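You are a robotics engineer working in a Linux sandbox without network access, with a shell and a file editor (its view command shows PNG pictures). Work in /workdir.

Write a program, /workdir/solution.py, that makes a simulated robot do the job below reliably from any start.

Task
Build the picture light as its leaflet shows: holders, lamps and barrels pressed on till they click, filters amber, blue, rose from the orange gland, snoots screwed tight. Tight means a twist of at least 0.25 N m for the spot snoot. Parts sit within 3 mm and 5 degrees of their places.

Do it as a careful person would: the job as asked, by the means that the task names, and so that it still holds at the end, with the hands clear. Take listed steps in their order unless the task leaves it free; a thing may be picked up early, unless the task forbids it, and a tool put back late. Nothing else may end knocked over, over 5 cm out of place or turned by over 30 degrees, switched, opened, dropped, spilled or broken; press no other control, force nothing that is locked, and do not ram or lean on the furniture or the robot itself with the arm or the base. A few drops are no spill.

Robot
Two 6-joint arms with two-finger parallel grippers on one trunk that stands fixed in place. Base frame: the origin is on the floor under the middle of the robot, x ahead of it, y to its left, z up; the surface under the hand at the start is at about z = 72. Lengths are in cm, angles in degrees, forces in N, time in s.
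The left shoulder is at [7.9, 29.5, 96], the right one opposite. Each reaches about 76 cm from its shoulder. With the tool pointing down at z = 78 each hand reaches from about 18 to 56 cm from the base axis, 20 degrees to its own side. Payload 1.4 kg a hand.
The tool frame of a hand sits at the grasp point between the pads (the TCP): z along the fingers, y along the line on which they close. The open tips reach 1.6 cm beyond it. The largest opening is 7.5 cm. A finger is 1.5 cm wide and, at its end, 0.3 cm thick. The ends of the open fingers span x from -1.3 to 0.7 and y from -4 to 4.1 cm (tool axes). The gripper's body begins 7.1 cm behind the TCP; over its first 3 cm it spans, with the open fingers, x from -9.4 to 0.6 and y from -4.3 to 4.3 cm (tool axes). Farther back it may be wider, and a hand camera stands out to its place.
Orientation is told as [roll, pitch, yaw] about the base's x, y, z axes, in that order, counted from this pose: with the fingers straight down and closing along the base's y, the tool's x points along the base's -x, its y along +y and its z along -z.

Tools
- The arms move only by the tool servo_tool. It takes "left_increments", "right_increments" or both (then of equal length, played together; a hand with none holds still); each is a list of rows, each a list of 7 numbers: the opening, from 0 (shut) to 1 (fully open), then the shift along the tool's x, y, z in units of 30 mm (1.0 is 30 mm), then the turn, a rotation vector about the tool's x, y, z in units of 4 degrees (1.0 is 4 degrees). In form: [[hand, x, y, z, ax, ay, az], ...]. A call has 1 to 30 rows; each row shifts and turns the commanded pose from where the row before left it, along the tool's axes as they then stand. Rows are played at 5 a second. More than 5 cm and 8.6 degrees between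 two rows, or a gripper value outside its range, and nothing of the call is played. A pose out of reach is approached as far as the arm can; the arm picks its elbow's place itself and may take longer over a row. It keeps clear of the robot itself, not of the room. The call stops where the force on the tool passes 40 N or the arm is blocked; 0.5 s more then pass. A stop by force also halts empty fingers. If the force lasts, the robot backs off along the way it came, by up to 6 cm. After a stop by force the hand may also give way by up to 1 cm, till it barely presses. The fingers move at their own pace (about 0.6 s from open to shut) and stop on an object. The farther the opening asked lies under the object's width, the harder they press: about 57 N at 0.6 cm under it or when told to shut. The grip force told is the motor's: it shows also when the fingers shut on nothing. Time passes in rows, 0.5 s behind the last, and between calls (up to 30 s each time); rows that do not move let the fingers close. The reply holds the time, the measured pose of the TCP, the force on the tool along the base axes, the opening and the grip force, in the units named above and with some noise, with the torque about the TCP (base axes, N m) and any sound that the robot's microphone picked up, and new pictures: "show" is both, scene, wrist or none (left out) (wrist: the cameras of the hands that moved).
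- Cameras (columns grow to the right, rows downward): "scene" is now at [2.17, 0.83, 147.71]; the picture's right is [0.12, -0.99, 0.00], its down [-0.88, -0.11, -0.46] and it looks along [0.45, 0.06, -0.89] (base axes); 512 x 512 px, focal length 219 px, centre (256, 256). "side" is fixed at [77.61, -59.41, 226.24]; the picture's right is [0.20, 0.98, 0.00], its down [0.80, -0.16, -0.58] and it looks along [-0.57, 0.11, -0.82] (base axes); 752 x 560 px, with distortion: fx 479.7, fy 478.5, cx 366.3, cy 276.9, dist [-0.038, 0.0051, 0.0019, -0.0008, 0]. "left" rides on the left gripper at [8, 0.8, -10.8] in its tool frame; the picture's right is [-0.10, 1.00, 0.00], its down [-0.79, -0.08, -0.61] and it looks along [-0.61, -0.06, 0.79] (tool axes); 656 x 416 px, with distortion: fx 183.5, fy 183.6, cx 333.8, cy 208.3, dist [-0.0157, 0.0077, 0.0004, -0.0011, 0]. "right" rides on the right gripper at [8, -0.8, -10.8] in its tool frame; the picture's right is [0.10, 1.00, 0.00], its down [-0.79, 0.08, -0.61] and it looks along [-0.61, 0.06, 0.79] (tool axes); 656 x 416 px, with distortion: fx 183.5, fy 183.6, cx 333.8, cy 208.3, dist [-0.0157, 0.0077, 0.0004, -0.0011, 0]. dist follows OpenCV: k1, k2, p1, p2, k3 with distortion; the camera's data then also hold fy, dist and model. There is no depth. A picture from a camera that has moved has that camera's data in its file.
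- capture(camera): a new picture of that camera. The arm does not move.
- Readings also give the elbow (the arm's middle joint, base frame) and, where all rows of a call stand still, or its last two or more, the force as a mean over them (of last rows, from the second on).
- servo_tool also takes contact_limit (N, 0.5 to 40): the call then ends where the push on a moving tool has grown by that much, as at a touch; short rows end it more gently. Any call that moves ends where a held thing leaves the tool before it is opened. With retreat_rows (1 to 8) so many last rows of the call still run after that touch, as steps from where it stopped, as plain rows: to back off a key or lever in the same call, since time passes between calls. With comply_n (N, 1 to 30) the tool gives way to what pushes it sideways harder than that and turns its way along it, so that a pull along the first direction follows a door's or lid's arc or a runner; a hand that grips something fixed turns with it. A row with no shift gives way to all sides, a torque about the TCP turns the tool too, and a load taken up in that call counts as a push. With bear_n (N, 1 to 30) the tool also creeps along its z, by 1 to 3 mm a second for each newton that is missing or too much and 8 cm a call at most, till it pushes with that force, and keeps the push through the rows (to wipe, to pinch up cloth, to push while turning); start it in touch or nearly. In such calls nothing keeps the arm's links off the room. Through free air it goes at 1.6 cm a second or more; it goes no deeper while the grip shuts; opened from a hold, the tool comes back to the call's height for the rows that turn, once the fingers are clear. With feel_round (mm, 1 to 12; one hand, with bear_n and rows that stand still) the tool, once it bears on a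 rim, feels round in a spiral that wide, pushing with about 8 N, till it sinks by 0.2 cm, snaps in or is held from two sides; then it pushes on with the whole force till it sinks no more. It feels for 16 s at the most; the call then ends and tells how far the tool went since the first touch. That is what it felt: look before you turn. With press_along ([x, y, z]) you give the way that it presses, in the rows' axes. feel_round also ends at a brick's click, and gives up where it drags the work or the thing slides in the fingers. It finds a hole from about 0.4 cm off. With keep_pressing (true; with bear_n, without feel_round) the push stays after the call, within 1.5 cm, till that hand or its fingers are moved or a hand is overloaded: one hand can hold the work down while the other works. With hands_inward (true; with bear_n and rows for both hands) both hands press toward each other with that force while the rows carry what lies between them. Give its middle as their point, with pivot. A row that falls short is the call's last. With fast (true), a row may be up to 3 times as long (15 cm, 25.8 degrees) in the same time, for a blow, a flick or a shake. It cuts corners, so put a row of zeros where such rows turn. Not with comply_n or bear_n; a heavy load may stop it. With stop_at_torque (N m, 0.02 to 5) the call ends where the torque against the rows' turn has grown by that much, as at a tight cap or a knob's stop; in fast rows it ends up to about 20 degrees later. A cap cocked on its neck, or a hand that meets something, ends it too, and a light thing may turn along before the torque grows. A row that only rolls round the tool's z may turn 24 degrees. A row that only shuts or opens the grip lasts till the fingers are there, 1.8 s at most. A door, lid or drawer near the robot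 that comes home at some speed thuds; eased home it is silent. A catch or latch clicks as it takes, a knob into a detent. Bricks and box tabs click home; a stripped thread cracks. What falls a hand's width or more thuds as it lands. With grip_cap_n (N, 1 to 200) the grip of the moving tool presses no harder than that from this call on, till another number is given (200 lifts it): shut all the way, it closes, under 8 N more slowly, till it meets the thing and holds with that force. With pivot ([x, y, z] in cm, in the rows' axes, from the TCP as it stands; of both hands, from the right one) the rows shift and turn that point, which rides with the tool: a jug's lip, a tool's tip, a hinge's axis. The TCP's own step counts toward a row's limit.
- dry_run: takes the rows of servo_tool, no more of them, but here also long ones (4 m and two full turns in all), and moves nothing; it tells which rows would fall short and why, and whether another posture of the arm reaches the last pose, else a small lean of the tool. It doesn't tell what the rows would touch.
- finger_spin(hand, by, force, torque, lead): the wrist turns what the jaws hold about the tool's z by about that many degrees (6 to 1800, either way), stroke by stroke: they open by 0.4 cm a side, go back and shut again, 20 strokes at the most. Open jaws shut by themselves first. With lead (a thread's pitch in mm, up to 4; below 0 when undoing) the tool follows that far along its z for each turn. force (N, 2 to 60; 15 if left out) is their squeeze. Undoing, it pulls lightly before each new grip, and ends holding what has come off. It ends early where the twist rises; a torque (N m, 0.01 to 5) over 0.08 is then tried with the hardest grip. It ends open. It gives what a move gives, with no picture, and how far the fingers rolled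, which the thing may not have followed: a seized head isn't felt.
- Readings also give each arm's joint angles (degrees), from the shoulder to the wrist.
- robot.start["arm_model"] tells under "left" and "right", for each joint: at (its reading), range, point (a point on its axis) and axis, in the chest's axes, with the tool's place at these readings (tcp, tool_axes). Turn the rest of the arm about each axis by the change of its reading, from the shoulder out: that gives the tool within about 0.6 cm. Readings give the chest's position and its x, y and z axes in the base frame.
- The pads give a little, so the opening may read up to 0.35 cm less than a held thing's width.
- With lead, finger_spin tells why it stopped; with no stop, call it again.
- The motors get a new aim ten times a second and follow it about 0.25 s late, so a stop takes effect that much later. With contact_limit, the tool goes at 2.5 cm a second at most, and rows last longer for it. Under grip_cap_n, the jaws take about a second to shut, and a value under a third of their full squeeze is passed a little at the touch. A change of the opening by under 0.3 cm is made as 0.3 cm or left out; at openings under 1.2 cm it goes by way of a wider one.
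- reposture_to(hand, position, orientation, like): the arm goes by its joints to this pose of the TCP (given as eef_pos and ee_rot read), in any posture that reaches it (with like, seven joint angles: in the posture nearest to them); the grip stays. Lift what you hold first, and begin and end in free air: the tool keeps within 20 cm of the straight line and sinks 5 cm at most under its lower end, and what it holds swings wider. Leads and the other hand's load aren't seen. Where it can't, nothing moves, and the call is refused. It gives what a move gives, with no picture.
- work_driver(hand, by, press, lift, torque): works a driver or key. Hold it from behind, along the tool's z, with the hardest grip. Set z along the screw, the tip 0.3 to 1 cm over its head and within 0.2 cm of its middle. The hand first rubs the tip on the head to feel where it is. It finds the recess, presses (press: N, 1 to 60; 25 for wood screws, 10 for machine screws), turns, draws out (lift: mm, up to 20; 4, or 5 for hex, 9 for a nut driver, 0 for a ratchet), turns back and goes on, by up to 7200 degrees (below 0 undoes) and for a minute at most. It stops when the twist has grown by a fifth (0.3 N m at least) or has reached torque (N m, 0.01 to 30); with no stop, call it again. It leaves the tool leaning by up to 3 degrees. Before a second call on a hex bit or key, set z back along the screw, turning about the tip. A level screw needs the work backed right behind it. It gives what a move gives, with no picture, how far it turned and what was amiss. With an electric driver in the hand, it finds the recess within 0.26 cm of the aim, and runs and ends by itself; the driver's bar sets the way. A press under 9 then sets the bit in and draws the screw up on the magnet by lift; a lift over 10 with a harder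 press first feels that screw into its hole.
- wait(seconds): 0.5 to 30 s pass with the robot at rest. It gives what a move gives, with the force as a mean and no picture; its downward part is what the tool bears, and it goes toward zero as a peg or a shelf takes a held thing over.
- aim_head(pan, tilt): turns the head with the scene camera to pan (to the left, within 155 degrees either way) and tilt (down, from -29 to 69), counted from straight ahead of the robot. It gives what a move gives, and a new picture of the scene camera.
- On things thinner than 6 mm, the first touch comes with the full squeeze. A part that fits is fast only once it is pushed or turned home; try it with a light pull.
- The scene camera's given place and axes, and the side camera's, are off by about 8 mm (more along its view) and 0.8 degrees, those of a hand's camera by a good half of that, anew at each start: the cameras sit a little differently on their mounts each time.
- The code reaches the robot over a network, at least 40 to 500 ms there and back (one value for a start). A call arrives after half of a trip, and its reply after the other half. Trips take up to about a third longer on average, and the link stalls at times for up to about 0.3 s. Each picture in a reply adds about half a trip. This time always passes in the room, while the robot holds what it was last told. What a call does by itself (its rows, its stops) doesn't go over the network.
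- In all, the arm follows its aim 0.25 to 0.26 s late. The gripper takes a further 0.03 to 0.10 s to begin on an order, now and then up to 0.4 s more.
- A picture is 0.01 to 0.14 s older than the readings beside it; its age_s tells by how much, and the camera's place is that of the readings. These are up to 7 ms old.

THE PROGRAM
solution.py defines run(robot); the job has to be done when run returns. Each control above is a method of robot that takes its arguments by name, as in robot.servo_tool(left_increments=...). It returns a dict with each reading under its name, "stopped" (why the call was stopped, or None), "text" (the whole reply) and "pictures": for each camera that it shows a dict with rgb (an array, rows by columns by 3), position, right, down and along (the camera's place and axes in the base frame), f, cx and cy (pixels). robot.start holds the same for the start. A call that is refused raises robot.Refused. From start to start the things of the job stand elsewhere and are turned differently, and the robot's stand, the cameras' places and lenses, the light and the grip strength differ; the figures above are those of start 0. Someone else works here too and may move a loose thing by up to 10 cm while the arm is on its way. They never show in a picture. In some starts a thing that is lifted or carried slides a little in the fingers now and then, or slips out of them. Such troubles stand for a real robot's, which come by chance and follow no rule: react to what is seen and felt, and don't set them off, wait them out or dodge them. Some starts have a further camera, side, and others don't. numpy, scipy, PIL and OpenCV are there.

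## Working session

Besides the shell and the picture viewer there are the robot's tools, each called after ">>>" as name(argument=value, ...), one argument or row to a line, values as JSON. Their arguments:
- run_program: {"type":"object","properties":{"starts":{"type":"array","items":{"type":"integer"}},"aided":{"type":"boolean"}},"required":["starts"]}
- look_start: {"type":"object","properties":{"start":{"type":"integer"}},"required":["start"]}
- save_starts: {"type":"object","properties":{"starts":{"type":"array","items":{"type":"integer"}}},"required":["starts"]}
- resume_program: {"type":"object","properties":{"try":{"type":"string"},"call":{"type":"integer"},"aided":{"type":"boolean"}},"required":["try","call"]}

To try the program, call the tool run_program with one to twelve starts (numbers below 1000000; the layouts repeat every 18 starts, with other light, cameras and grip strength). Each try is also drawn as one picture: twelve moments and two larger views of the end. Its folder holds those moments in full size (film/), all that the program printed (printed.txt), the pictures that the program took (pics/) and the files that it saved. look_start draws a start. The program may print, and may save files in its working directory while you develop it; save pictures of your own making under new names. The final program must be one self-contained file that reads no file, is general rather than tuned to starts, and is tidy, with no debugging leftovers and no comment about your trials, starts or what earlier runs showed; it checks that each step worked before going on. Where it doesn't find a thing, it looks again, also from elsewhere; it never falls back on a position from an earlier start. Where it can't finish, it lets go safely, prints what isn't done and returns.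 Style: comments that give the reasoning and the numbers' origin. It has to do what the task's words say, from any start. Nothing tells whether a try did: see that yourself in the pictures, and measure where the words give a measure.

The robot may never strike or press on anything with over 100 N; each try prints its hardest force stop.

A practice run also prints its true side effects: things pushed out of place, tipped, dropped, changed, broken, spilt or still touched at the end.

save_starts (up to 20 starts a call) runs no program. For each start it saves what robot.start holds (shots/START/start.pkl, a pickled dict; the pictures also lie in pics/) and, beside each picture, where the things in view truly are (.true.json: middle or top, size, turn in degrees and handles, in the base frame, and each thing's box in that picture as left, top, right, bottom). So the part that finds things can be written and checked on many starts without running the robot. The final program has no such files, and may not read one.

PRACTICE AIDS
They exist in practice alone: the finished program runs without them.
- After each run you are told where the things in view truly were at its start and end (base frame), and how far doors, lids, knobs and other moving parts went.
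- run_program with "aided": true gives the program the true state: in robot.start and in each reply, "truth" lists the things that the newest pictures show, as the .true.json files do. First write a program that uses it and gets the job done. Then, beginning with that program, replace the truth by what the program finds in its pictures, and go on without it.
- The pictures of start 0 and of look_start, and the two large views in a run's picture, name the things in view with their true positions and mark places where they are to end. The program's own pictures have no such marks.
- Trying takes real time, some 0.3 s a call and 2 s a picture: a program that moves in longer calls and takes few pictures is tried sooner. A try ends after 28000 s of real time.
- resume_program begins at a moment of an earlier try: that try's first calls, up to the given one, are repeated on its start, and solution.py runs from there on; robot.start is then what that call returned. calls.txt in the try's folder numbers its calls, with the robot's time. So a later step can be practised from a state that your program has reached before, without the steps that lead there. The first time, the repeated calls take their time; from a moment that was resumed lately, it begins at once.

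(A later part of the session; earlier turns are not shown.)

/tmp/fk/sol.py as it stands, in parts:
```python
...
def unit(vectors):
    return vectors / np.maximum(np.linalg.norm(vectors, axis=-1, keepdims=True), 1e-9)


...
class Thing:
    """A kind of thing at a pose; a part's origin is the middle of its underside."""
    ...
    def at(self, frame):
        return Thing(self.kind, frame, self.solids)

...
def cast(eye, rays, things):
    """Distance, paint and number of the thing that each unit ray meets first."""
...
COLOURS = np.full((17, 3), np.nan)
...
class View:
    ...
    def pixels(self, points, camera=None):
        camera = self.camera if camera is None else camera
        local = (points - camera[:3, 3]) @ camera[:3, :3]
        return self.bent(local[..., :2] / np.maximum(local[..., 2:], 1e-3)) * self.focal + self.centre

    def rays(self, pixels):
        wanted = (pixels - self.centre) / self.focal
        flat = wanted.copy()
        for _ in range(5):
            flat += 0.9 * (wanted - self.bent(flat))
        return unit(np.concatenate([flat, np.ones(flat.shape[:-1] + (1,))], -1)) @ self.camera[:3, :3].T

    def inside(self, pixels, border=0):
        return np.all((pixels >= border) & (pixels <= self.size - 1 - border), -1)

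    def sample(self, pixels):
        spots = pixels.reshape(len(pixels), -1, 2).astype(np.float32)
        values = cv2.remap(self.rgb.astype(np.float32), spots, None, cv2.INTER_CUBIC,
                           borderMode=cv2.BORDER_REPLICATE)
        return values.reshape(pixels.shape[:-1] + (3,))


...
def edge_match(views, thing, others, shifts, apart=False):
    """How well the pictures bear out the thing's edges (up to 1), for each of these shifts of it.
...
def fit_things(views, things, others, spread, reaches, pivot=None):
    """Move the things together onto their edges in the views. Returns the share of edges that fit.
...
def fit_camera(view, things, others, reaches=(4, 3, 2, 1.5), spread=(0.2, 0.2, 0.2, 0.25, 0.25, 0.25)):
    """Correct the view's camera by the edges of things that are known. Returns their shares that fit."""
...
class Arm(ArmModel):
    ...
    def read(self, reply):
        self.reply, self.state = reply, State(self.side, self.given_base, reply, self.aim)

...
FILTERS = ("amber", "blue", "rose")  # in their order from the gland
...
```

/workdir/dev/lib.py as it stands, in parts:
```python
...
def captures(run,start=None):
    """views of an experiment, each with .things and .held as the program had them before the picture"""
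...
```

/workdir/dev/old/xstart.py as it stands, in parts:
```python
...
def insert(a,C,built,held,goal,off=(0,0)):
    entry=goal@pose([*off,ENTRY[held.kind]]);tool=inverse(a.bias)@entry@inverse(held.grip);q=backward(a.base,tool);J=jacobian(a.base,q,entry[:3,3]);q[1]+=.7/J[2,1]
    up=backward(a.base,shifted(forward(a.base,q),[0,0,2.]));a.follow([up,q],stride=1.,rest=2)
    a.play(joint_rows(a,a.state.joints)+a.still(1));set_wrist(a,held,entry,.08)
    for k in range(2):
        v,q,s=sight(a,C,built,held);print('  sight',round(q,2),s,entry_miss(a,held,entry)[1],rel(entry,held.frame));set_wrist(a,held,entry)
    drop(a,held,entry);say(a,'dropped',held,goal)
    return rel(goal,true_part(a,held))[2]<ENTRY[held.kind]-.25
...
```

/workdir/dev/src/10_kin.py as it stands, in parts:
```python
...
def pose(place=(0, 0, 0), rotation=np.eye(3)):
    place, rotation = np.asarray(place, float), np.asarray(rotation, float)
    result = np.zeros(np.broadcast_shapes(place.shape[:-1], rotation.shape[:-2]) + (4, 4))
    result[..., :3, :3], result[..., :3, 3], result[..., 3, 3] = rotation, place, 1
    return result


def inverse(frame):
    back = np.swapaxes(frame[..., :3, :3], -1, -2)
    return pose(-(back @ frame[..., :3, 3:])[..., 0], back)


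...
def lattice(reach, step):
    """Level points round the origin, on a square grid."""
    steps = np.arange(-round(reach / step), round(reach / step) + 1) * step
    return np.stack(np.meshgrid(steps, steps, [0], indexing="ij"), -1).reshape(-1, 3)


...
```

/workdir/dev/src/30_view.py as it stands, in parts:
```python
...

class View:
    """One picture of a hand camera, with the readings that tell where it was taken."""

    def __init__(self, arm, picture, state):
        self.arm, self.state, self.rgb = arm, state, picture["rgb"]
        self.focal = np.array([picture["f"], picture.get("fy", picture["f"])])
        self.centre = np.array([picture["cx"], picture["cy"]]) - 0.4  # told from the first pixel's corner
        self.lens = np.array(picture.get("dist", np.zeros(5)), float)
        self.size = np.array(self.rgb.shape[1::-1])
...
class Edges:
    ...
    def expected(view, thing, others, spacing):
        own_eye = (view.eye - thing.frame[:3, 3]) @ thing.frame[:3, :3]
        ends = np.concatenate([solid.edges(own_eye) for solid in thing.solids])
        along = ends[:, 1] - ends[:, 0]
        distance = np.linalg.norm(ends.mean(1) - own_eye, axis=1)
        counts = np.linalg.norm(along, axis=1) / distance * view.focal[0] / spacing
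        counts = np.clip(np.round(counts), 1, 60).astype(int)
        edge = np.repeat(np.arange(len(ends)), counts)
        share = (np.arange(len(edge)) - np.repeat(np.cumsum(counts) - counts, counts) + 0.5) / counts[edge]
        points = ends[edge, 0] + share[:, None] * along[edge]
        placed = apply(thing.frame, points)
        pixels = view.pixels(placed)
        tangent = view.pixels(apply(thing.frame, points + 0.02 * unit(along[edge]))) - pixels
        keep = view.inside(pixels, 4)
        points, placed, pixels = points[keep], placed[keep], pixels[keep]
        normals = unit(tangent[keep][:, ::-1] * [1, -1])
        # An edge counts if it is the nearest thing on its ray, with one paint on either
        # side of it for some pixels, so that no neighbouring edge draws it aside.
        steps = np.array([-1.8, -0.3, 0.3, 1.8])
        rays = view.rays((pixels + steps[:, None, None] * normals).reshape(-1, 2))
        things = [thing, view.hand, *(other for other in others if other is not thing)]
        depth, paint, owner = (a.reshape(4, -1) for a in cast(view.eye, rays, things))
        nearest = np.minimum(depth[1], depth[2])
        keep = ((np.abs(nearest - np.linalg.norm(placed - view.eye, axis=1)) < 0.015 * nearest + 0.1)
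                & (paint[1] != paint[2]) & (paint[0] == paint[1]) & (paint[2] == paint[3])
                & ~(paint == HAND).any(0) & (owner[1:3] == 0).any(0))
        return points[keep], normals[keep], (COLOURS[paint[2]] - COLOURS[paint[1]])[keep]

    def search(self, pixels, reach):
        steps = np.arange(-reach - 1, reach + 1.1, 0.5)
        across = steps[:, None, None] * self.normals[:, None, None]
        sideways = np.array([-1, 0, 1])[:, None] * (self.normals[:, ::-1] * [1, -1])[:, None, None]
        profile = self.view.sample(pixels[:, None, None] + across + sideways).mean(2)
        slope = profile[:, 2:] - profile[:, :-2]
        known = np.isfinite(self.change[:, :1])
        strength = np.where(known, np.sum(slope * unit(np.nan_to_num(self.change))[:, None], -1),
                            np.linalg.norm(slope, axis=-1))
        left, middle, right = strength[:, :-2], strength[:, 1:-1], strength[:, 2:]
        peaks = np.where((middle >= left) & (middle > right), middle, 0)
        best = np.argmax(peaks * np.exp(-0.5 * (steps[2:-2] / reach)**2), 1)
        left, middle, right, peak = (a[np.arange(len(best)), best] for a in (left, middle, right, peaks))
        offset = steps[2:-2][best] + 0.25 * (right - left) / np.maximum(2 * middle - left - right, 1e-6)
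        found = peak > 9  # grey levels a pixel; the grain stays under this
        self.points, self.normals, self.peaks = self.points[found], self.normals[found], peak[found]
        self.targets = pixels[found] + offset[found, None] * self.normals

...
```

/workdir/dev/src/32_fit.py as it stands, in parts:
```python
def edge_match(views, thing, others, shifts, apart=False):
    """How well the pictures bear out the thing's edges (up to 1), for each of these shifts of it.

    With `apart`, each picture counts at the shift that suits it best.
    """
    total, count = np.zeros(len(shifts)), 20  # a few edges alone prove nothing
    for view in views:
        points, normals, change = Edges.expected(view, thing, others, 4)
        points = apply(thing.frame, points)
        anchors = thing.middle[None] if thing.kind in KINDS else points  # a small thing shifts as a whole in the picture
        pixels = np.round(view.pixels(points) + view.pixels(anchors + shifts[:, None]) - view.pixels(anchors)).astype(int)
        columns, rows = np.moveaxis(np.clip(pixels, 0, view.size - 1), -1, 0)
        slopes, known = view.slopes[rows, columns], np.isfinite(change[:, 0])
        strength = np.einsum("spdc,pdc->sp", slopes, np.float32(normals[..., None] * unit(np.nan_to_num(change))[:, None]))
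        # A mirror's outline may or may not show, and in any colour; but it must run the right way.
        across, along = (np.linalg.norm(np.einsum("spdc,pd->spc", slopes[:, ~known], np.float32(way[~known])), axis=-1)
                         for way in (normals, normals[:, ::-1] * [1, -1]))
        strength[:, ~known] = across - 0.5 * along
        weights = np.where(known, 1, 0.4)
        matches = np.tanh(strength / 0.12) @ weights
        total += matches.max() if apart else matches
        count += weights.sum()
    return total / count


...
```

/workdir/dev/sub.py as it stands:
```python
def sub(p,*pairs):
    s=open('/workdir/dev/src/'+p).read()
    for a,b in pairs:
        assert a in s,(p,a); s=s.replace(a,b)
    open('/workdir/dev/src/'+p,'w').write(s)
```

```bash
cd /workdir; sed -n 1,75p dev/src/10_kin.py; awk '/\[932 /,0' runs/043_start82/out.txt | cut -c1-230 | head -40;  awk '/\[814 /,0' runs/043_start78/out.txt | cut -c1-200 | tail -22
```

```text
# ---------------------------------------------------------------------------
# Poses and arm kinematics (cm and degrees; a pose is a 4 x 4 matrix)
# ---------------------------------------------------------------------------

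X, Y, Z = np.eye(3)
FINGERS_DOWN = np.diag([-1.0, 1.0, -1.0])


def turn(axis, degrees):
    """Rotation matrix (or a stack of them) about the axis numbered 0, 1 or 2."""
    angle = np.radians(degrees)
    i, j = (axis + 1) % 3, (axis + 2) % 3
    matrix = np.zeros(np.shape(angle) + (3, 3))
    matrix[..., axis, axis] = 1
    matrix[..., i, i] = matrix[..., j, j] = np.cos(angle)
    matrix[..., j, i] = np.sin(angle)
    matrix[..., i, j] = -np.sin(angle)
    return matrix


def from_vector(degrees):
    return Rotation.from_rotvec(np.radians(degrees)).as_matrix()


def to_vector(matrix):
    return np.degrees(Rotation.from_matrix(matrix).as_rotvec())


def pose(place=(0, 0, 0), rotation=np.eye(3)):
    place, rotation = np.asarray(place, float), np.asarray(rotation, float)
    result = np.zeros(np.broadcast_shapes(place.shape[:-1], rotation.shape[:-2]) + (4, 4))
    result[..., :3, :3], result[..., :3, 3], result[..., 3, 3] = rotation, place, 1
    return result


def inverse(frame):
    back = np.swapaxes(frame[..., :3, :3], -1, -2)
    return pose(-(back @ frame[..., :3, 3:])[..., 0], back)


def apply(frame, points):
    return points @ np.swapaxes(frame[..., :3, :3], -1, -2) + frame[..., None, :3, 3]


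def shifted(frame, shift):
    return pose(shift) @ frame


def nudged(frame, step):
    """The frame moved by step[:3] and turned about its own origin by step[3:]."""
    return pose(frame[:3, 3] + step[:3], from_vector(step[3:]) @ frame[:3, :3])


def between(first, last, share):
    rotation = from_vector(share * to_vector(last[:3, :3] @ first[:3, :3].T))
    return pose(first[:3, 3] + share * (last[:3, 3] - first[:3, 3]), rotation @ first[:3, :3])


def unit(vectors):
    return vectors / np.maximum(np.linalg.norm(vectors, axis=-1, keepdims=True), 1e-9)


def lattice(reach, step):
    """Level points round the origin, on a square grid."""
    steps = np.arange(-round(reach / step), round(reach / step) + 1) * step
    return np.stack(np.meshgrid(steps, steps, [0], indexing="ij"), -1).reshape(-1, 3)


def wrapped(angle, period=360.0):
    return (angle + period / 2) % period - period / 2


def heading(vector):
    return np.degrees(np.arctan2(vector[..., 1], vector[..., 0]))
[932 1857s] CHECKPOINT n6 call 932
[932 1857s] FETCH barrel [ 51.9  -13.8   75.64] tilt 0 slot 2 right cost 0.3 lean 15.0 width 4.88
[936 1863s] round [0.94 0.89]
[936 1863s] seen 1 0.59 [-0.03  0.09  0.  ] [-0.08  0.17 -0.  ]
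[937 1868s] reach [0.18 0.19 0.1 ] step [-0.    1.77  0.   -1.37  0.    0.  ] lag [ 0.21  1.23  0.24 -0.6   0.81  0.02] lean [ 0.02 -0.79 -1.14]
[938 1870s] width 4.88
[940 1872s] held barrel [0.82 1.04] lean 17.5 moved [ 0.03 -0.01 -0.01]
[940 1872s] round [1.   0.89]
[940 1872s] MOUNT barrel 2 cost 0.3 spin 80
[944 1876s] held barrel [0.82 0.88] lean 16.7 moved [-0.04 -0.02  0.05]
[944 1876s] bar slid? 0.77 0.89 [-0.03  0.08] [-0.   -0.    2.44]
[944 1876s] bar 0.89
[944 1876s] stack 0.82 [ 0.22 -1.67  0.01] [-0.06  0.01 -0.  ]
[950 1890s] lamp passed? [-0.28  0.04 -0.41]
[952 1892s] held barrel [0.48 0.41 0.   0.   0.   0.29 0.18 0.   0.33 0.83] lean 4.0 moved [-0.82 -0.45  0.35]
[952 1892s] bar 1.0
[952 1892s] stack 0.0 [0. 0. 0.] [0. 0. 0.]
[957 1906s] TROUBLE a pose was out of reach
[957 1906s] MOUNT barrel 1 cost 2.3 spin 130
[961 1911s] held barrel [0.15 0.08 0.   0.   0.   0.   0.   0.   0.   0.   0.   0.  ] lean 0.7 moved [-0.25 -0.53  0.08]
[961 1911s] TROUBLE the barrel does not show in the fingers
[962 1920s] stop? 2.9 32.5 [ 42.38 -16.18  73.2 ] 0
[966 1930s] held barrel [0.15 0.08 0.   0.   0.   1.  ] lean -15.1 moved [-1.49 -0.25  0.16]
[966 1930s] round [1.   0.59]
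[966 1930s] TROUBLE a straight way leaves the arm's reach
[966 1930s] stop? 3.2 inf [ 30.31 -13.49  73.2 ] 0
[968 1938s] TROUBLE a straight way leaves the arm's reach
[968 1938s] stop? 3.2 inf [27.87 22.46 73.2 ] 0
[972 1943s] held barrel [0.15 0.08 0.   0.   0.   0.   0.   0.   0.   0.   0.   0.  ] lean -26.7 moved [-2.03 -1.98  2.01]
[972 1943s] round [1. 1.]
[972 1943s] TROUBLE a straight way leaves the arm's reach
[972 1943s] stop? inf inf [30.15 -7.49 73.2 ] 0
[972 1943s] TROUBLE no clear way leads there
[972 1943s] stop? inf inf [30.15 -7.49 73.2 ] 0
[972 1943s] TROUBLE no clear way leads there
[972 1943s] stop? inf inf [30.15 -7.49 73.2 ] 0
[972 1943s] TROUBLE no clear way leads there
[972 1943s] stop? inf inf [30.15 -7.49 73.2 ] 0
[972 1943s] TROUBLE no clear way leads there
[972 1943s] stop? inf inf [30.15 -7.49 73.2 ] 0
[876 1673s] TROUBLE a straight way leaves the arm's reach
[876 1673s] stop? 19.8 inf [ 57.69 -27.31  73.85] 68
[878 1675s] TROUBLE a straight way leaves the arm's reach
[878 1675s] stop? 20.1 inf [ 57.69 -27.31  73.85] 68
[880 1677s] TROUBLE a straight way leaves the arm's reach
[880 1677s] stop? 20.4 inf [ 57.69 -27.31  73.85] 68
[882 1679s] TROUBLE a straight way leaves the arm's reach
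[882 1679s] stop? 20.7 inf [ 57.69 -27.31  73.85] 68
[884 1681s] TROUBLE a straight way leaves the arm's reach
[884 1681s] stop? 21.0 inf [ 57.69 -27.31  73.85] 68
[886 1683s] TROUBLE a straight way leaves the arm's reach
[886 1683s] stop? 21.3 inf [ 57.69 -27.31  73.85] 68
[888 1685s] TROUBLE a straight way leaves the arm's reach
[888 1685s] stop? 21.6 inf [ 57.69 -27.31  73.85] 68
[890 1687s] TROUBLE a straight way leaves the arm's reach
[890 1687s] stop? 21.9 inf [ 57.69 -27.31  73.85] 68
[892 1690s] TROUBLE a straight way leaves the arm's reach
[892 1690s] GAVE UP lamp
[892 1690s] stop? 22.2 inf [ 57.69 -27.31  73.85] 68
[894 1692s] stop? 22.5 inf [ 57.69 -27.31  73.85] 68
[896 1694s] stop? 22.8 inf [ 57.69 -27.31  73.85] 68
[898 1696s] real 3698 cpu 343
```

```bash
cd /workdir; awk '/\[661 /,/\[836 /' runs/043_start72/out.txt | cut -c1-200 | grep -v "] bar\|] stack\|] round"; echo; awk '/\[717 /,/\[845 /' runs/043_start76/out.txt | cut -c1-200 | grep -v "] bar\|] stack\|] round"
```

```text
[661 1430s] INSPECT blue 0.85 [0.07 0.02 0.01] 1.9 3 filter[34.9, 4.8, 84.7] y154 t1 barrel[34.9, 4.9, 82.1] y-75 t1
[661 1430s] CHECKPOINT n11 call 661
[661 1430s] FETCH rose [46.48  1.72 73.94] tilt 0 slot 2 left cost 0.4 lean 15.0 width 4.6
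[665 1438s] seen 1 0.35 [-0.26 -0.42  0.  ] [0.02 0.01 0.  ]
[674 1453s] seen 3 0.55 [-0.39  0.02 -0.01] [-0.03  0.03 -0.  ]
[679 1465s] reach [ 0.07 -0.29  0.64] step [-0.01  1.44  0.   -1.15  0.    0.01] lag [ 0.1   1.97 -0.82  0.1   0.86  0.08] lean [-1.23 -1.32 -0.3 ]
[680 1469s] reach [-0.03 -0.02  0.29] step [-0.01  1.27  0.   -1.03  0.    0.01] lag [ 0.36  1.81 -0.53 -0.28  0.61  0.03] lean [-0.82 -1.19 -0.08]
[681 1474s] reach [ 0.06 -0.26  0.38] step [-0.01  1.28  0.   -1.03  0.    0.01] lag [ 0.16  1.77  0.1  -0.48  0.01  0.11] lean [-1.06 -1.57 -0.34]
[682 1476s] width 0.0
[682 1476s] TROUBLE the fingers did not close on the rose as planned
[693 1495s] on socket? 2 0.02
[702 1517s] lying? [50.07  2.1  72.  ] 0.61 rose 0.73 ('rose', 24)
[702 1517s] FETCH rose [50.26  2.07 73.51] tilt 24 slot 2 left cost 5.3 lean 35.0 width 4.6
[706 1529s] seen 1 0.37 [-0.25 -0.08 -0.01] [ 0.01  0.06 -2.22]
[715 1546s] seen 3 0.7 [ 0.01 -0.05 -0.  ] [-0.02 -0.03  3.23]
[720 1555s] reach [-0.02 -0.15  0.24] step [-0.01  1.58  0.   -1.3   0.    0.01] lag [ 0.09  2.8  -2.12  1.15  0.69  0.12] lean [-0.88 -1.33 -0.28]
[721 1561s] reach [-0.37  0.22  0.54] step [-0.01  1.17  0.   -0.97  0.    0.01] lag [ 0.23  3.56 -2.81  0.35  0.84  0.23] lean [-1.07 -1.08  0.52]
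[722 1566s] reach [-0.4  -0.08  0.84] step [-0.01  1.18  0.   -0.98  0.    0.01] lag [-0.13  3.58 -2.05 -0.12  0.73 -0.5 ] lean [-1.47 -2.23 -0.47]
[722 1566s] TROUBLE the hand is held up on its way
[723 1572s] FETCH rose [50.27  2.04 73.51] tilt 24 slot 2 right cost 6.5 lean 45.0 width 4.6
[729 1587s] seen 1 0.51 [-0.02  0.12 -0.  ] [-0.02  0.07  0.94]
[730 1592s] reach [ 0.1  -0.03  0.33] step [ 0.01  1.43  0.   -1.16 -0.   -0.01] lag [-0.2   1.36  0.28 -1.24  0.36  0.54] lean [-0.12  0.57  0.03]
[731 1597s] reach [0.03 0.05 0.09] step [ 0.01  1.17  0.   -0.95 -0.   -0.01] lag [ 0.36  1.27  0.13 -0.89 -0.8  -0.75] lean [-0.22  0.63  0.13]
[732 1599s] width 4.5
[734 1601s] held rose [0.58 0.57 0.49 0.38 0.41 0.31 0.74] lean 54.8 moved [ 0.45 -0.2  -0.17]
[734 1601s] stop? 15.3 inf [ 23.41 -19.17  75.56] 90
[738 1608s] held rose [0.55 0.46 0.42 0.4  0.35 0.34 0.18 0.   0.28 0.31 0.23 0.  ] lean 54.8 moved [-0.07 -0.    0.09]
[739 1613s] put down [-0.36 -0.16  0.16]
[742 1618s] seen 1 0.05 [0.56 0.   0.  ] [0. 0. 0.]
[751 1631s] seen 3 0.04 [ 0.93 -0.04  0.  ] [-0.   -0.01  0.22]
[751 1631s] TROUBLE the rose is not where it was
[761 1652s] on socket? 2 0.19
[770 1672s] lying? [ 20.53 -18.69  73.2 ] 0.57 rose 0.75 ('rose', 0)
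[770 1672s] FETCH rose [ 20.56 -18.69  73.95] tilt 0 slot 2 right cost 3.8 lean -25.0 width 4.6
[774 1686s] seen 1 0.51 [-0.02  0.08  0.01] [ 0.   -0.01 -0.  ]
[775 1692s] reach [-0.11 -0.23 -0.06] step [ 0.01  2.31  0.   -2.21  0.01 -0.01] lag [ 0.58  1.13 -0.22 -0.77 -0.56 -0.17] lean [0.16 0.48 0.48]
[776 1694s] width 4.52
[778 1696s] held rose [0.69 0.62 0.68 0.55 0.59 0.51 0.53 0.1  0.73] lean -49.6 moved [-0.55  0.05  0.22]
[778 1696s] stop? 16.1 inf [ 42.81 -18.81  75.56] 90
[782 1703s] held rose [0.91 0.83] lean -49.6 moved [ 0.01 -0.01  0.01]
[783 1707s] put down [-0.26 -0.01 -0.42]
[786 1712s] seen 1 0.22 [ 0.42  0.22 -0.  ] [-0.   -0.02 -4.61]
[795 1727s] seen 3 0.17 [ 0.53 -0.31 -0.  ] [-0.    0.03  2.67]
[795 1727s] TROUBLE the rose is not where it was
[805 1747s] on socket? 2 0.24
[805 1747s] FETCH rose [ 43.32 -18.67  73.89] tilt 0 slot 2 right cost 0.3 lean 15.0 width 4.6
[809 1753s] seen 1 0.44 [-0.02  0.05 -0.01] [-0.    0.02 -0.  ]
[810 1759s] reach [-0.31  0.   -0.19] step [ 0.01  1.97  0.   -1.56 -0.   -0.01] lag [-0.08  0.94 -0.02 -1.23 -0.02  0.13] lean [-0.29  1.22 -0.03]
[811 1763s] reach [-0.24 -0.11 -0.07] step [ 0.01  1.64  0.   -1.3  -0.   -0.01] lag [-0.25  0.98 -0.   -1.35 -0.09  0.59] lean [-0.22  1.12 -0.01]
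[812 1765s] width 4.52
[814 1767s] held rose [0.59 0.52 0.18 0.21 0.17 0.11 0.24 0.   0.17 0.35 0.   0.  ] lean 14.3 moved [-0.12 -0.    0.03]
[814 1767s] MOUNT rose 2 cost 0.1 spin 110
[818 1772s] held rose [0.63 0.56 0.48 0.28 0.31 0.5  0.32 0.19 0.27 0.36 0.24 0.17] lean 14.3 moved [ 0. -0.  0.]
[818 1772s] hover 0.57 sunk 0.42 in-area mm2 9.28 [0. 0. 0.]
[821 1779s] held rose [1.03 0.93] lean 14.3 moved [-0.    0.   -0.01]
[825 1787s] peck 0 aim [0. 0. 0.] reached [-0.08 -0.46 -4.59] chance 0.94 filter[35.0, -6.1, 84.8] y-72 t0 barrel[35.1, -6.1, 82.1] y-163 t1
[836 1806s] INSPECT rose 0.51 [-0.09 -0.09 -0.05] 4.3 3 filter[35.0, -6.1, 84.7] y-72 t1 barrel[35.1, -6.1, 82.1] y-163 t1

[717 1254s] INSPECT blue 0.83 [-0.11  0.11 -0.07] 2.8 3 barrel[45.1, 5.4, 82.1] y83 t0
[717 1254s] CHECKPOINT n11 call 717
[717 1254s] FETCH rose [32.47  2.09 73.99] tilt 0 slot 2 right cost 0.3 lean 15.0 width 4.6
[723 1265s] seen 1 0.5 [ 0.04 -0.02 -0.  ] [-0.01  0.01 -0.  ]
[724 1269s] reach [-0.32 -0.38 -0.26] step [ 0.02  2.02  0.   -1.6  -0.   -0.02] lag [-0.31  1.16 -0.21 -1.07 -0.67 -0.63] lean [-0.28  0.32 -0.04]
[725 1273s] reach [-0.    0.08  0.06] step [ 0.01  1.54  0.   -1.23 -0.   -0.01] lag [-0.06  1.33  0.04 -0.64  0.    0.07] lean [ 0.71 -0.61  0.01]
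[726 1274s] width 4.51
[728 1276s] held rose [0.56 0.49 0.19 0.23 0.32 0.09 0.2  0.14 0.08 0.33 0.19 0.  ] lean 16.2 moved [-0.06 -0.16  0.02]
[728 1276s] MOUNT rose 2 cost 0.1 spin 60
[732 1280s] held rose [0.39 0.3  0.2  0.31 0.46 0.19 0.32 0.15 0.26 0.24 0.34 0.18] lean -8.6 moved [-1.18 -0.1  -0.57]
[732 1280s] hover 0.58 sunk 0.2770079805093246 in-area mm2 10.4 [0. 0. 0.]
[732 1280s] TROUBLE a straight way leaves the arm's reach
[733 1286s] stop? 3.2 5.4 [ 34.04 -18.14  73.2 ] 0
[737 1298s] held rose [0.33 0.26 0.19 0.04 0.02 0.13 0.26 0.22 0.12 0.16 0.13 0.  ] lean -8.6 moved [-0.    0.04  0.04]
[738 1301s] put down [-0.6  -0.14  0.81]
[738 1301s] TROUBLE something lies under the rose
[739 1306s] stop? 3.2 5.4 [ 40.02 -19.71  73.2 ] 0
[743 1310s] held rose [0.15 0.08 0.   0.   0.02 0.   0.   0.   0.   0.   0.   0.  ] lean -8.6 moved [ 0.  0. -0.]
[744 1313s] put down [-0.1  -0.04  0.78]
[744 1313s] TROUBLE something lies under the rose
[745 1318s] stop? 3.3 5.4 [ 34.12 -12.14  73.2 ] 0
[749 1323s] held rose [0.33 0.26 0.07 0.   0.19 0.24 0.16 0.34 0.24 0.16 0.3  0.35] lean 14.3 moved [0.77 0.07 0.51]
[750 1327s] put down [-0.39 -0.18  0.74]
[750 1327s] TROUBLE something lies under the rose
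[751 1332s] stop? 3.3 5.4 [ 34.04 -18.14  73.2 ] 0
[755 1338s] held rose [0.15 0.08 0.   0.12 0.   0.   0.   0.11 0.   0.   0.13 0.13] lean -8.6 moved [ 0.  0. -0.]
[756 1341s] put down [-0.33  0.18  0.6 ]
[756 1341s] TROUBLE something lies under the rose
[757 1346s] stop? 3.3 5.4 [ 46.02 -19.79  73.2 ] 0
[761 1348s] held rose [0.15 0.08 0.   0.12 0.   0.   0.   0.46 0.   0.   0.37 0.46] lean 17.5 moved [0.76 0.12 1.17]
[762 1355s] put down [-0.5   0.09  0.05]
[765 1360s] seen 1 0.26 [-0.07 -0.24  0.  ] [0.01 0.01 0.  ]
[774 1369s] seen 3 0.62 [-0.4   0.08 -0.02] [-0.02  0.02 -0.  ]
[774 1369s] FETCH rose [ 45.12 -19.62  73.88] tilt 0 slot 2 right cost 0.8 lean 15.0 width 4.6
[778 1373s] seen 1 0.45 [-0.02  0.02  0.01] [ 0.01 -0.02 -0.  ]
[779 1378s] reach [-0.31 -0.14 -0.16] step [-0.    2.33  0.   -1.84  0.    0.  ] lag [-0.31  1.27 -0.34 -0.8   0.64  0.36] lean [-0.19  0.19  0.27]
[780 1382s] reach [-0.08  0.07  0.01] step [-0.    1.59  0.   -1.27  0.    0.  ] lag [-0.09  1.3   0.05 -0.93  0.01 -0.52] lean [ 0.1  -0.39 -0.03]
[781 1384s] width 4.53
[783 1385s] held rose [0.53 0.48 0.13 0.2  0.34 0.38 0.16 0.13 0.09 0.25 0.15 0.  ] lean 15.3 moved [-0.07 -0.22  0.02]
[783 1385s] MOUNT rose 2 cost 0.5 spin 30
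[787 1390s] held rose [0.86 0.79] lean 15.3 moved [0.02 0.04 0.07]
[787 1390s] hover 0.59 sunk 0.42 in-area mm2 10.08 [0. 0. 0.]
[790 1395s] held rose [0.66 0.73] lean 17.5 moved [ 0.15 -0.06  0.35]
[795 1403s] peck 0 aim [0. 0. 0.] reached [-3.22 -2.35 -3.94] chance 0.26 filter[45.0, -6.0, 85.3] y-7 t2 barrel[45.3, -5.6, 82.1] y62 t1
[802 1415s] peck 1 aim [-0.8  -1.2  -0.74] reached [-2.5  -3.36 -4.11] chance 0.44 filter[45.0, -6.0, 85.3] y-7 t2 barrel[45.3, -5.6, 82.1] y62 t1
[809 1426s] peck 2 aim [-2.   -2.4  -1.09] reached [-3.45 -2.56 -3.82] chance 0.29 filter[45.0, -6.0, 85.3] y-7 t2 barrel[45.3, -5.6, 82.1] y62 t1
[812 1430s] held rose [0.86 0.74] lean 17.6 moved [-0.01 -0.1  -0.03]
[817 1438s] peck 3 aim [ 0.4   2.8  -1.96] reached [-1.76  0.98 -3.99] chance 0.11 barrel[45.3, -5.6, 82.1] y62 t1
[821 1445s] peck 4 aim [ 0.4   3.2  -3.59] reached [-0.21  2.69 -4.27] chance 0.21 barrel[45.3, -5.6, 82.1] y62 t1
[825 1452s] peck 5 aim [ 1.2   4.   -3.88] reached [ 0.57  4.59 -4.17] chance 0.15 barrel[45.3, -5.6, 82.1] y62 t1
[828 1456s] held rose [0.57 0.64 0.51 0.15 0.23 0.36 0.48 0.48 0.54 0.57 0.35 0.35] lean 15.1 moved [0.   0.01 0.22]
[833 1464s] peck 6 aim [ 1.6   2.   -4.02] reached [  1.03   0.23 -11.24] chance 0.92 filter[45.2, -5.6, 84.8] y-7 t0 barrel[45.3, -5.6, 82.1] y62 t1
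[834 1467s] straight [ 0.61  0.32 -0.  ] [ 0.16 -0.02 -0.58] [3.96 3.13 6.69]
[845 1483s] INSPECT rose 0.5 [-0.1  -0.05  0.01] 2.0 3 filter[45.2, -5.6, 84.7] y-7 t1 barrel[45.3, -5.6, 82.1] y62 t1
```

```bash
cd /workdir; python3 - <<'E'
import sys;sys.path.insert(0,'dev')
from sub import sub
sub('dev/src/10_kin.py',('''def inverse(frame):
    back = np.swapaxes(frame[..., :3, :3], -1, -2)
    return pose(-(back @ frame[..., :3, 3:])[..., 0], back)


''','''def inverse(frame):
    """A true inverse: by transposing, rounding errors would triple each time that a pose is corrected."""
    return np.linalg.inv(frame)


'''))
E
cat > dev/col1.py <<'E'
from lib import *
R={}
for n in range(72,84):
    V=captures('043_start%d'%n)
    for v in V[::2]:
        things=v.things+([v.held] if v.held else [])
        for t in things:
            if t.kind not in FILTERS or np.linalg.norm(t.middle-v.eye)>24: continue
            c=v.pixels(t.middle)
            if not v.inside(c,20): continue
            px=c+lattice(36,1.5)[:,:2]
            d,p,o=cast(v.eye,v.rays(px),[t,v.hand]+[x for x in things if x is not t])
            m=(o==0).reshape(49,49).astype(np.uint8);m=cv2.erode(m,np.ones((5,5))).ravel()>0
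            if m.sum()<30: continue
            rgb=v.sample(px[m]).clip(0,255)
            R.setdefault(t.kind,[]).append(np.log(rgb+15)[np.random.choice(len(rgb),30)])
for k,L in R.items():
    L=np.concatenate(L);ch=L-L.mean(1,keepdims=True)
    print(k,len(L),'median rgb',np.exp(np.median(L,0)).round()-15,'light pct',np.percentile(L.mean(1),[5,25,50,75,95]).round(2),'model',COLOURS[globals()[k.upper()]].mean().round(2))
    print(' chroma',np.percentile(ch,[5,25,50,75,95],axis=0).round(2).T.tolist(),'model',(COLOURS[globals()[k.upper()]]-COLOURS[globals()[k.upper()]].mean()).round(2))
print('wood',COLOURS[WOOD].mean().round(2),(COLOURS[WOOD]-COLOURS[WOOD].mean()).round(2))
E
cd dev; OMP_NUM_THREADS=1 python3 col1.py
```

```text
blue 5070 median rgb [ 56.  98. 164.] light pct [3.85 4.42 4.73 4.91 5.17] model 4.69
 chroma [[-0.61, -0.53, -0.47, -0.36, -0.11], [-0.05, -0.03, -0.01, 0.01, 0.04], [0.15, 0.39, 0.48, 0.53, 0.6]] model [-0.68  0.05  0.63]
amber 4860 median rgb [190. 117.  33.] light pct [3.83 4.32 4.7  4.92 5.23] model 4.79
 chroma [[0.25, 0.51, 0.63, 0.74, 0.89], [0.01, 0.11, 0.18, 0.23, 0.29], [-1.16, -0.97, -0.82, -0.61, -0.28]] model [ 0.69  0.19 -0.88]
rose 2850 median rgb [179.  90. 120.] light pct [4.05 4.65 4.94 5.14 5.35] model 5.14
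 chroma [[0.16, 0.27, 0.33, 0.38, 0.52], [-0.37, -0.33, -0.31, -0.25, -0.1], [-0.24, -0.06, -0.03, -0.01, 0.04]] model [ 0.36 -0.39  0.03]
wood 4.95 [ 0.25  0.06 -0.31]Traceback (most recent call last):
  File "<stdin>", line 3, in <module>
  File "/workdir/dev/sub.py", line 2, in sub
    s=open('/workdir/dev/src/'+p).read()
      ~~~~^^^^^^^^^^^^^^^^^^^^^^^
FileNotFoundError: [Errno 2] No such file or directory: '/workdir/dev/src/dev/src/10_kin.py'
```

```bash
cd /workdir; python3 - <<'E'
import sys;sys.path.insert(0,'dev')
from sub import sub
sub('10_kin.py',('''def inverse(frame):
    back = np.swapaxes(frame[..., :3, :3], -1, -2)
    return pose(-(back @ frame[..., :3, 3:])[..., 0], back)


''','''def inverse(frame):
    """A true inverse: by transposing, rounding errors would triple each time that a pose is corrected."""
    return np.linalg.inv(frame)


'''))
sub('30_view.py',('''        return points[keep], normals[keep], (COLOURS[paint[2]] - COLOURS[paint[1]])[keep]
''','''        change = COLOURS[paint[2]] - COLOURS[paint[1]]
        # The filters are of tinted metal, whose light varies fourfold while its hue stays.
        change -= WLIGHT[0] * change.mean(1, keepdims=True) * np.isin(paint[1:3], (AMBER, BLUE, ROSE)).any(0)[:, None]
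        return points[keep], normals[keep], change[keep]
'''),('class View:','WLIGHT = [1.0]\n\n\nclass View:'))
E
cat > dev/col2.py <<'E'
from lib import *
cases=[]
for n in range(72,84):
    V=captures('043_start%d'%n)
    for v in V:
        things=v.things+([v.held] if v.held else [])
        for t in things:
            if t.kind not in FILTERS or np.linalg.norm(t.middle-v.eye)>(24 if t.kind=='rose' else 20): continue
            if not v.inside(v.pixels(t.middle),20): continue
            if t is not v.held:
                if np.random.RandomState(v.i).rand()<0.6: continue
                fit_camera(v,v.things[:2],things)
            cases.append((v,t,things,t.frame))
print(len(cases))
for rose,w in (((230,100,160),0),((180,75,120),0),((180,75,120),0.5),((180,75,120),0.75),((180,75,120),1)):
    COLOURS[ROSE]=np.log(np.add(rose,15));WLIGHT[0]=w;R={}
    for v,t,things,f in cases:
        t.frame=f;oth=[Thing('desk',things[0].frame if things[0].kind=='board' else things[1].frame)]+[x for x in things if x is not t]
        sh=fit_things([v],[t],oth,(0.3,0.3,0.1,2,2,2),(5,4,3,2,1.5));sc=edge_match([v],t,oth,lattice(0,1))[0]
        R.setdefault((t.kind,'held' if t is v.held else 'built' if t in v.built else 'loose'),[]).append((sh,sc));t.frame=f
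    print(rose,w)
    for k in sorted(R): print('  ',k,len(R[k]),np.percentile(R[k],[10,25,50],axis=0).T.round(2).tolist())
E
cd dev; OMP_NUM_THREADS=1 python3 col2.py
```

```text
307
(230, 100, 160) 0
   ('amber', 'built') 34 [[0.0, 0.67, 0.96], [0.0, 0.36, 0.51]]
   ('amber', 'held') 40 [[0.84, 0.87, 0.95], [0.47, 0.51, 0.54]]
   ('amber', 'loose') 8 [[0.81, 0.86, 0.91], [0.47, 0.5, 0.59]]
   ('blue', 'built') 40 [[0.0, 0.23, 0.93], [0.0, 0.11, 0.51]]
   ('blue', 'held') 43 [[0.83, 0.88, 0.97], [0.45, 0.47, 0.52]]
   ('blue', 'loose') 16 [[0.18, 0.87, 0.95], [0.23, 0.46, 0.57]]
   ('rose', 'built') 30 [[0.0, 0.0, 0.8], [0.0, 0.0, 0.36]]
   ('rose', 'held') 39 [[0.2, 0.43, 0.65], [0.0, 0.1, 0.32]]
   ('rose', 'loose') 57 [[0.28, 0.68, 0.79], [0.07, 0.33, 0.43]]
(180, 75, 120) 0
   ('amber', 'built') 34 [[0.0, 0.67, 0.96], [0.0, 0.36, 0.51]]
   ('amber', 'held') 40 [[0.84, 0.88, 0.95], [0.47, 0.51, 0.54]]
   ('amber', 'loose') 8 [[0.81, 0.86, 0.91], [0.47, 0.5, 0.59]]
   ('blue', 'built') 40 [[0.0, 0.23, 0.93], [0.0, 0.11, 0.51]]
   ('blue', 'held') 43 [[0.83, 0.88, 0.97], [0.45, 0.47, 0.52]]
   ('blue', 'loose') 16 [[0.18, 0.87, 0.95], [0.23, 0.46, 0.57]]
   ('rose', 'built') 30 [[0.0, 0.0, 0.77], [0.0, 0.0, 0.42]]
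   ('rose', 'held') 39 [[0.21, 0.68, 0.87], [0.13, 0.3, 0.4]]
   ('rose', 'loose') 57 [[0.37, 0.57, 0.67], [0.17, 0.26, 0.33]]
(180, 75, 120) 0.5
   ('amber', 'built') 34 [[0.0, 0.82, 0.97], [0.0, 0.33, 0.52]]
   ('amber', 'held') 40 [[0.84, 0.89, 0.95], [0.48, 0.52, 0.55]]
   ('amber', 'loose') 8 [[0.93, 0.97, 1.0], [0.49, 0.51, 0.6]]
   ('blue', 'built') 40 [[0.0, 0.25, 0.94], [0.0, 0.11, 0.51]]
   ('blue', 'held') 43 [[0.84, 0.91, 0.97], [0.45, 0.49, 0.52]]
   ('blue', 'loose') 16 [[0.84, 0.86, 0.92], [0.47, 0.55, 0.58]]
   ('rose', 'built') 30 [[0.0, 0.0, 0.83], [0.0, 0.0, 0.42]]
   ('rose', 'held') 39 [[0.38, 0.68, 0.9], [0.18, 0.35, 0.41]]
   ('rose', 'loose') 57 [[0.41, 0.63, 0.78], [0.2, 0.32, 0.36]]
(180, 75, 120) 0.75
   ('amber', 'built') 34 [[0.0, 0.81, 0.98], [0.0, 0.32, 0.51]]
   ('amber', 'held') 40 [[0.82, 0.93, 0.96], [0.49, 0.53, 0.55]]
   ('amber', 'loose') 8 [[0.92, 0.95, 0.99], [0.49, 0.51, 0.6]]
   ('blue', 'built') 40 [[0.0, 0.24, 0.95], [0.0, 0.11, 0.51]]
   ('blue', 'held') 43 [[0.88, 0.97, 0.98], [0.45, 0.49, 0.52]]
   ('blue', 'loose') 16 [[0.77, 0.84, 0.89], [0.47, 0.55, 0.58]]
   ('rose', 'built') 30 [[0.0, 0.0, 0.84], [0.0, 0.0, 0.42]]
   ('rose', 'held') 39 [[0.07, 0.68, 0.9], [0.08, 0.35, 0.39]]
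   ('rose', 'loose') 57 [[0.4, 0.64, 0.78], [0.21, 0.34, 0.38]]
(180, 75, 120) 1
   ('amber', 'built') 34 [[0.0, 0.82, 0.96], [0.0, 0.29, 0.53]]
   ('amber', 'held') 40 [[0.71, 0.84, 0.94], [0.45, 0.52, 0.54]]
   ('amber', 'loose') 8 [[0.9, 0.94, 0.96], [0.5, 0.52, 0.6]]
   ('blue', 'built') 40 [[0.0, 0.22, 0.9], [0.0, 0.09, 0.46]]
   ('blue', 'held') 43 [[0.95, 0.97, 0.99], [0.46, 0.48, 0.5]]
   ('blue', 'loose') 16 [[0.75, 0.79, 0.88], [0.47, 0.56, 0.58]]
   ('rose', 'built') 30 [[0.0, 0.0, 0.93], [0.0, 0.0, 0.39]]
   ('rose', 'held') 39 [[0.03, 0.78, 0.98], [0.05, 0.36, 0.39]]
   ('rose', 'loose') 57 [[0.4, 0.64, 0.79], [0.21, 0.35, 0.39]]
```

```bash
cd /workdir; python3 - <<'E'
import sys;sys.path.insert(0,'dev')
from sub import sub
sub('30_view.py',('''        change -= WLIGHT[0] * change.mean(1, keepdims=True) * np.isin(paint[1:3], (AMBER, BLUE, ROSE)).any(0)[:, None]
        return points[keep], normals[keep], change[keep]
''','''        tinted = np.isin(paint[1:3], (AMBER, BLUE, ROSE)).any(0)[:, None]
        hue = change - WLIGHT[0] * change.mean(1, keepdims=True)
        return points[keep], normals[keep], np.where(tinted, unit(hue) / np.clip(np.linalg.norm(hue, axis=1, keepdims=True) / WLIGHT[1], 0.4, 1), unit(change))[keep]
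'''),('WLIGHT = [1.0]','WLIGHT = [1.0, 1.0]'),('unit(np.nan_to_num(self.change))','np.nan_to_num(self.change)'))
sub('32_fit.py',('unit(np.nan_to_num(change))','np.nan_to_num(change)'))
E
python3 - <<'E'
s=open('/workdir/dev/col2.py').read()
s=s[:s.index('for rose,w in')]+'''
A=[];VAR=[((180,75,120),w,g) for w in (0.7,1) for g in (0.01,0.8,1.2)]
for rose,w,g in VAR:
    COLOURS[ROSE]=np.log(np.add(rose,15));WLIGHT[:]=w,g;R=[]
    for v,t,things,f in cases:
        t.frame=f;oth=[Thing('desk',things[0].frame if things[0].kind=='board' else things[1].frame)]+[x for x in things if x is not t]
        sh=fit_things([v],[t],oth,(0.3,0.3,0.1,2,2,2),(5,4,3,2,1.5));sc=edge_match([v],t,oth,lattice(0,1))[0]
        fa=np.percentile(edge_match([v],t,[x for x in oth],np.array([[6,0,0],[0,6,0],[-6,0,0],[0,-6,0]])[:,None].repeat(121,1).reshape(-1,3)+np.tile(lattice(1,.2),(4,1))),99)
        R.append((sh,sc,fa,*(t.middle-t.at(f).middle)));t.frame=f
    A.append(R)
A=np.array(A);good=A[:,:,0].max(0)>0.7
key=np.array([t.kind+(' held' if t is v.held else ' built' if t in v.built else ' loose') for v,t,_,_ in cases])
for var,R in zip(VAR,A):
    print(var)
    for k in sorted(set(key)):
        m=good&(key==k);print('  ',k,m.sum(),np.percentile(R[m,:2],[10,50],axis=0).T.round(2).tolist(),'false',np.percentile(R[m,2],90).round(2),'shift',np.median(R[m,3:],0).round(2))
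'''
open('/workdir/dev/col2.py','w').write(s)
E
cd dev; OMP_NUM_THREADS=1 python3 col2.py
```

```text
307
((180, 75, 120), 0.7, 0.01)
   amber built 26 [[0.96, 0.99], [0.46, 0.58]] false 0.16 shift [-0.01  0.01  0.01]
   amber held 39 [[0.86, 0.96], [0.51, 0.55]] false 0.14 shift [ 0.03  0.01 -0.01]
   amber loose 8 [[0.92, 1.0], [0.49, 0.6]] false 0.07 shift [ 0.04  0.02 -0.05]
   blue built 28 [[0.88, 0.98], [0.46, 0.57]] false 0.15 shift [ 0.03 -0.06 -0.02]
   blue held 43 [[0.88, 0.98], [0.45, 0.52]] false 0.18 shift [ 0.02  0.   -0.01]
   blue loose 15 [[0.81, 0.9], [0.5, 0.59]] false 0.15 shift [-0.01  0.   -0.02]
   rose built 17 [[0.84, 0.94], [0.41, 0.53]] false 0.19 shift [-0.04 -0.05  0.01]
   rose held 32 [[0.69, 0.94], [0.34, 0.42]] false 0.19 shift [ 0.04  0.01 -0.03]
   rose loose 50 [[0.62, 0.81], [0.33, 0.38]] false 0.05 shift [-0.   -0.01 -0.02]
((180, 75, 120), 0.7, 0.8)
   amber built 26 [[0.96, 0.99], [0.46, 0.58]] false 0.16 shift [-0.01  0.01  0.01]
   amber held 39 [[0.86, 0.97], [0.51, 0.56]] false 0.14 shift [ 0.03  0.01 -0.01]
   amber loose 8 [[0.93, 1.0], [0.5, 0.61]] false 0.07 shift [ 0.04  0.02 -0.05]
   blue built 28 [[0.88, 0.98], [0.46, 0.57]] false 0.15 shift [ 0.03 -0.06 -0.02]
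   blue held 43 [[0.88, 0.98], [0.45, 0.52]] false 0.18 shift [ 0.02  0.   -0.01]
   blue loose 15 [[0.81, 0.9], [0.5, 0.59]] false 0.15 shift [-0.01  0.   -0.02]
   rose built 17 [[0.84, 0.97], [0.44, 0.56]] false 0.2 shift [-0.04 -0.05  0.01]
   rose held 32 [[0.69, 0.95], [0.36, 0.47]] false 0.19 shift [ 0.04  0.01 -0.03]
   rose loose 50 [[0.82, 0.97], [0.41, 0.46]] false 0.07 shift [-0.01 -0.01 -0.02]
((180, 75, 120), 0.7, 1.2)
   amber built 26 [[0.96, 0.99], [0.46, 0.58]] false 0.16 shift [-0.01  0.01  0.01]
   amber held 39 [[0.87, 0.97], [0.51, 0.56]] false 0.16 shift [ 0.03  0.01 -0.01]
   amber loose 8 [[0.93, 1.0], [0.55, 0.63]] false 0.09 shift [ 0.04  0.02 -0.05]
   blue built 28 [[0.88, 0.98], [0.47, 0.58]] false 0.16 shift [ 0.03 -0.06 -0.02]
   blue held 43 [[0.88, 0.98], [0.45, 0.54]] false 0.19 shift [ 0.02  0.   -0.01]
   blue loose 15 [[0.81, 0.9], [0.5, 0.59]] false 0.15 shift [-0.01  0.   -0.02]
   rose built 17 [[0.87, 0.97], [0.45, 0.56]] false 0.23 shift [-0.04 -0.05  0.01]
   rose held 32 [[0.69, 0.97], [0.36, 0.52]] false 0.19 shift [ 0.04  0.01 -0.03]
   rose loose 50 [[0.89, 0.97], [0.49, 0.53]] false 0.09 shift [-0.01 -0.01 -0.02]
((180, 75, 120), 1, 0.01)
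   amber built 26 [[0.89, 0.97], [0.47, 0.54]] false 0.13 shift [ 0.02 -0.02 -0.01]
   amber held 39 [[0.74, 0.94], [0.47, 0.55]] false 0.14 shift [ 0.06  0.01 -0.03]
   amber loose 8 [[0.9, 0.96], [0.5, 0.6]] false 0.07 shift [ 0.04  0.02 -0.04]
   blue built 28 [[0.78, 0.93], [0.42, 0.52]] false 0.11 shift [ 0.04 -0.06 -0.02]
   blue held 43 [[0.95, 0.99], [0.46, 0.5]] false 0.17 shift [ 0.03  0.01 -0.01]
   blue loose 15 [[0.77, 0.89], [0.5, 0.59]] false 0.14 shift [-0.01  0.   -0.01]
   rose built 17 [[0.93, 0.98], [0.39, 0.45]] false 0.09 shift [-0.   -0.02 -0.01]
   rose held 32 [[0.81, 0.98], [0.37, 0.39]] false 0.19 shift [ 0.04  0.05 -0.03]
   rose loose 50 [[0.62, 0.81], [0.34, 0.39]] false 0.04 shift [-0.01 -0.01 -0.03]
((180, 75, 120), 1, 0.8)
   amber built 26 [[0.9, 0.97], [0.47, 0.54]] false 0.13 shift [ 0.03 -0.02 -0.01]
   amber held 39 [[0.75, 0.95], [0.47, 0.55]] false 0.14 shift [ 0.05  0.01 -0.02]
   amber loose 8 [[0.91, 0.96], [0.51, 0.61]] false 0.08 shift [ 0.04  0.02 -0.04]
   blue built 28 [[0.78, 0.93], [0.42, 0.52]] false 0.11 shift [ 0.04 -0.06 -0.02]
   blue held 43 [[0.95, 0.99], [0.46, 0.5]] false 0.17 shift [ 0.03  0.01 -0.01]
   blue loose 15 [[0.77, 0.89], [0.5, 0.59]] false 0.14 shift [-0.01  0.   -0.01]
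   rose built 17 [[0.96, 0.99], [0.45, 0.52]] false 0.09 shift [-0.   -0.02 -0.01]
   rose held 32 [[0.91, 0.99], [0.41, 0.47]] false 0.19 shift [ 0.04  0.05 -0.03]
   rose loose 50 [[0.81, 0.94], [0.43, 0.47]] false 0.06 shift [-0.   -0.01 -0.03]
((180, 75, 120), 1, 1.2)
   amber built 26 [[0.91, 0.97], [0.4, 0.57]] false 0.15 shift [ 0.03 -0.02 -0.01]
   amber held 39 [[0.8, 0.97], [0.48, 0.56]] false 0.16 shift [ 0.06  0.01 -0.02]
   amber loose 8 [[0.91, 0.96], [0.55, 0.64]] false 0.1 shift [ 0.04  0.02 -0.04]
   blue built 28 [[0.84, 0.94], [0.44, 0.55]] false 0.12 shift [ 0.04 -0.06 -0.02]
   blue held 43 [[0.95, 0.99], [0.46, 0.52]] false 0.17 shift [ 0.03  0.01 -0.01]
   blue loose 15 [[0.77, 0.89], [0.5, 0.59]] false 0.14 shift [-0.01  0.   -0.01]
   rose built 17 [[0.96, 0.99], [0.48, 0.57]] false 0.1 shift [-0.   -0.02 -0.01]
   rose held 32 [[0.91, 1.0], [0.42, 0.52]] false 0.19 shift [ 0.04  0.05 -0.03]
   rose loose 50 [[0.85, 0.94], [0.51, 0.54]] false 0.07 shift [-0.01 -0.   -0.03]
```

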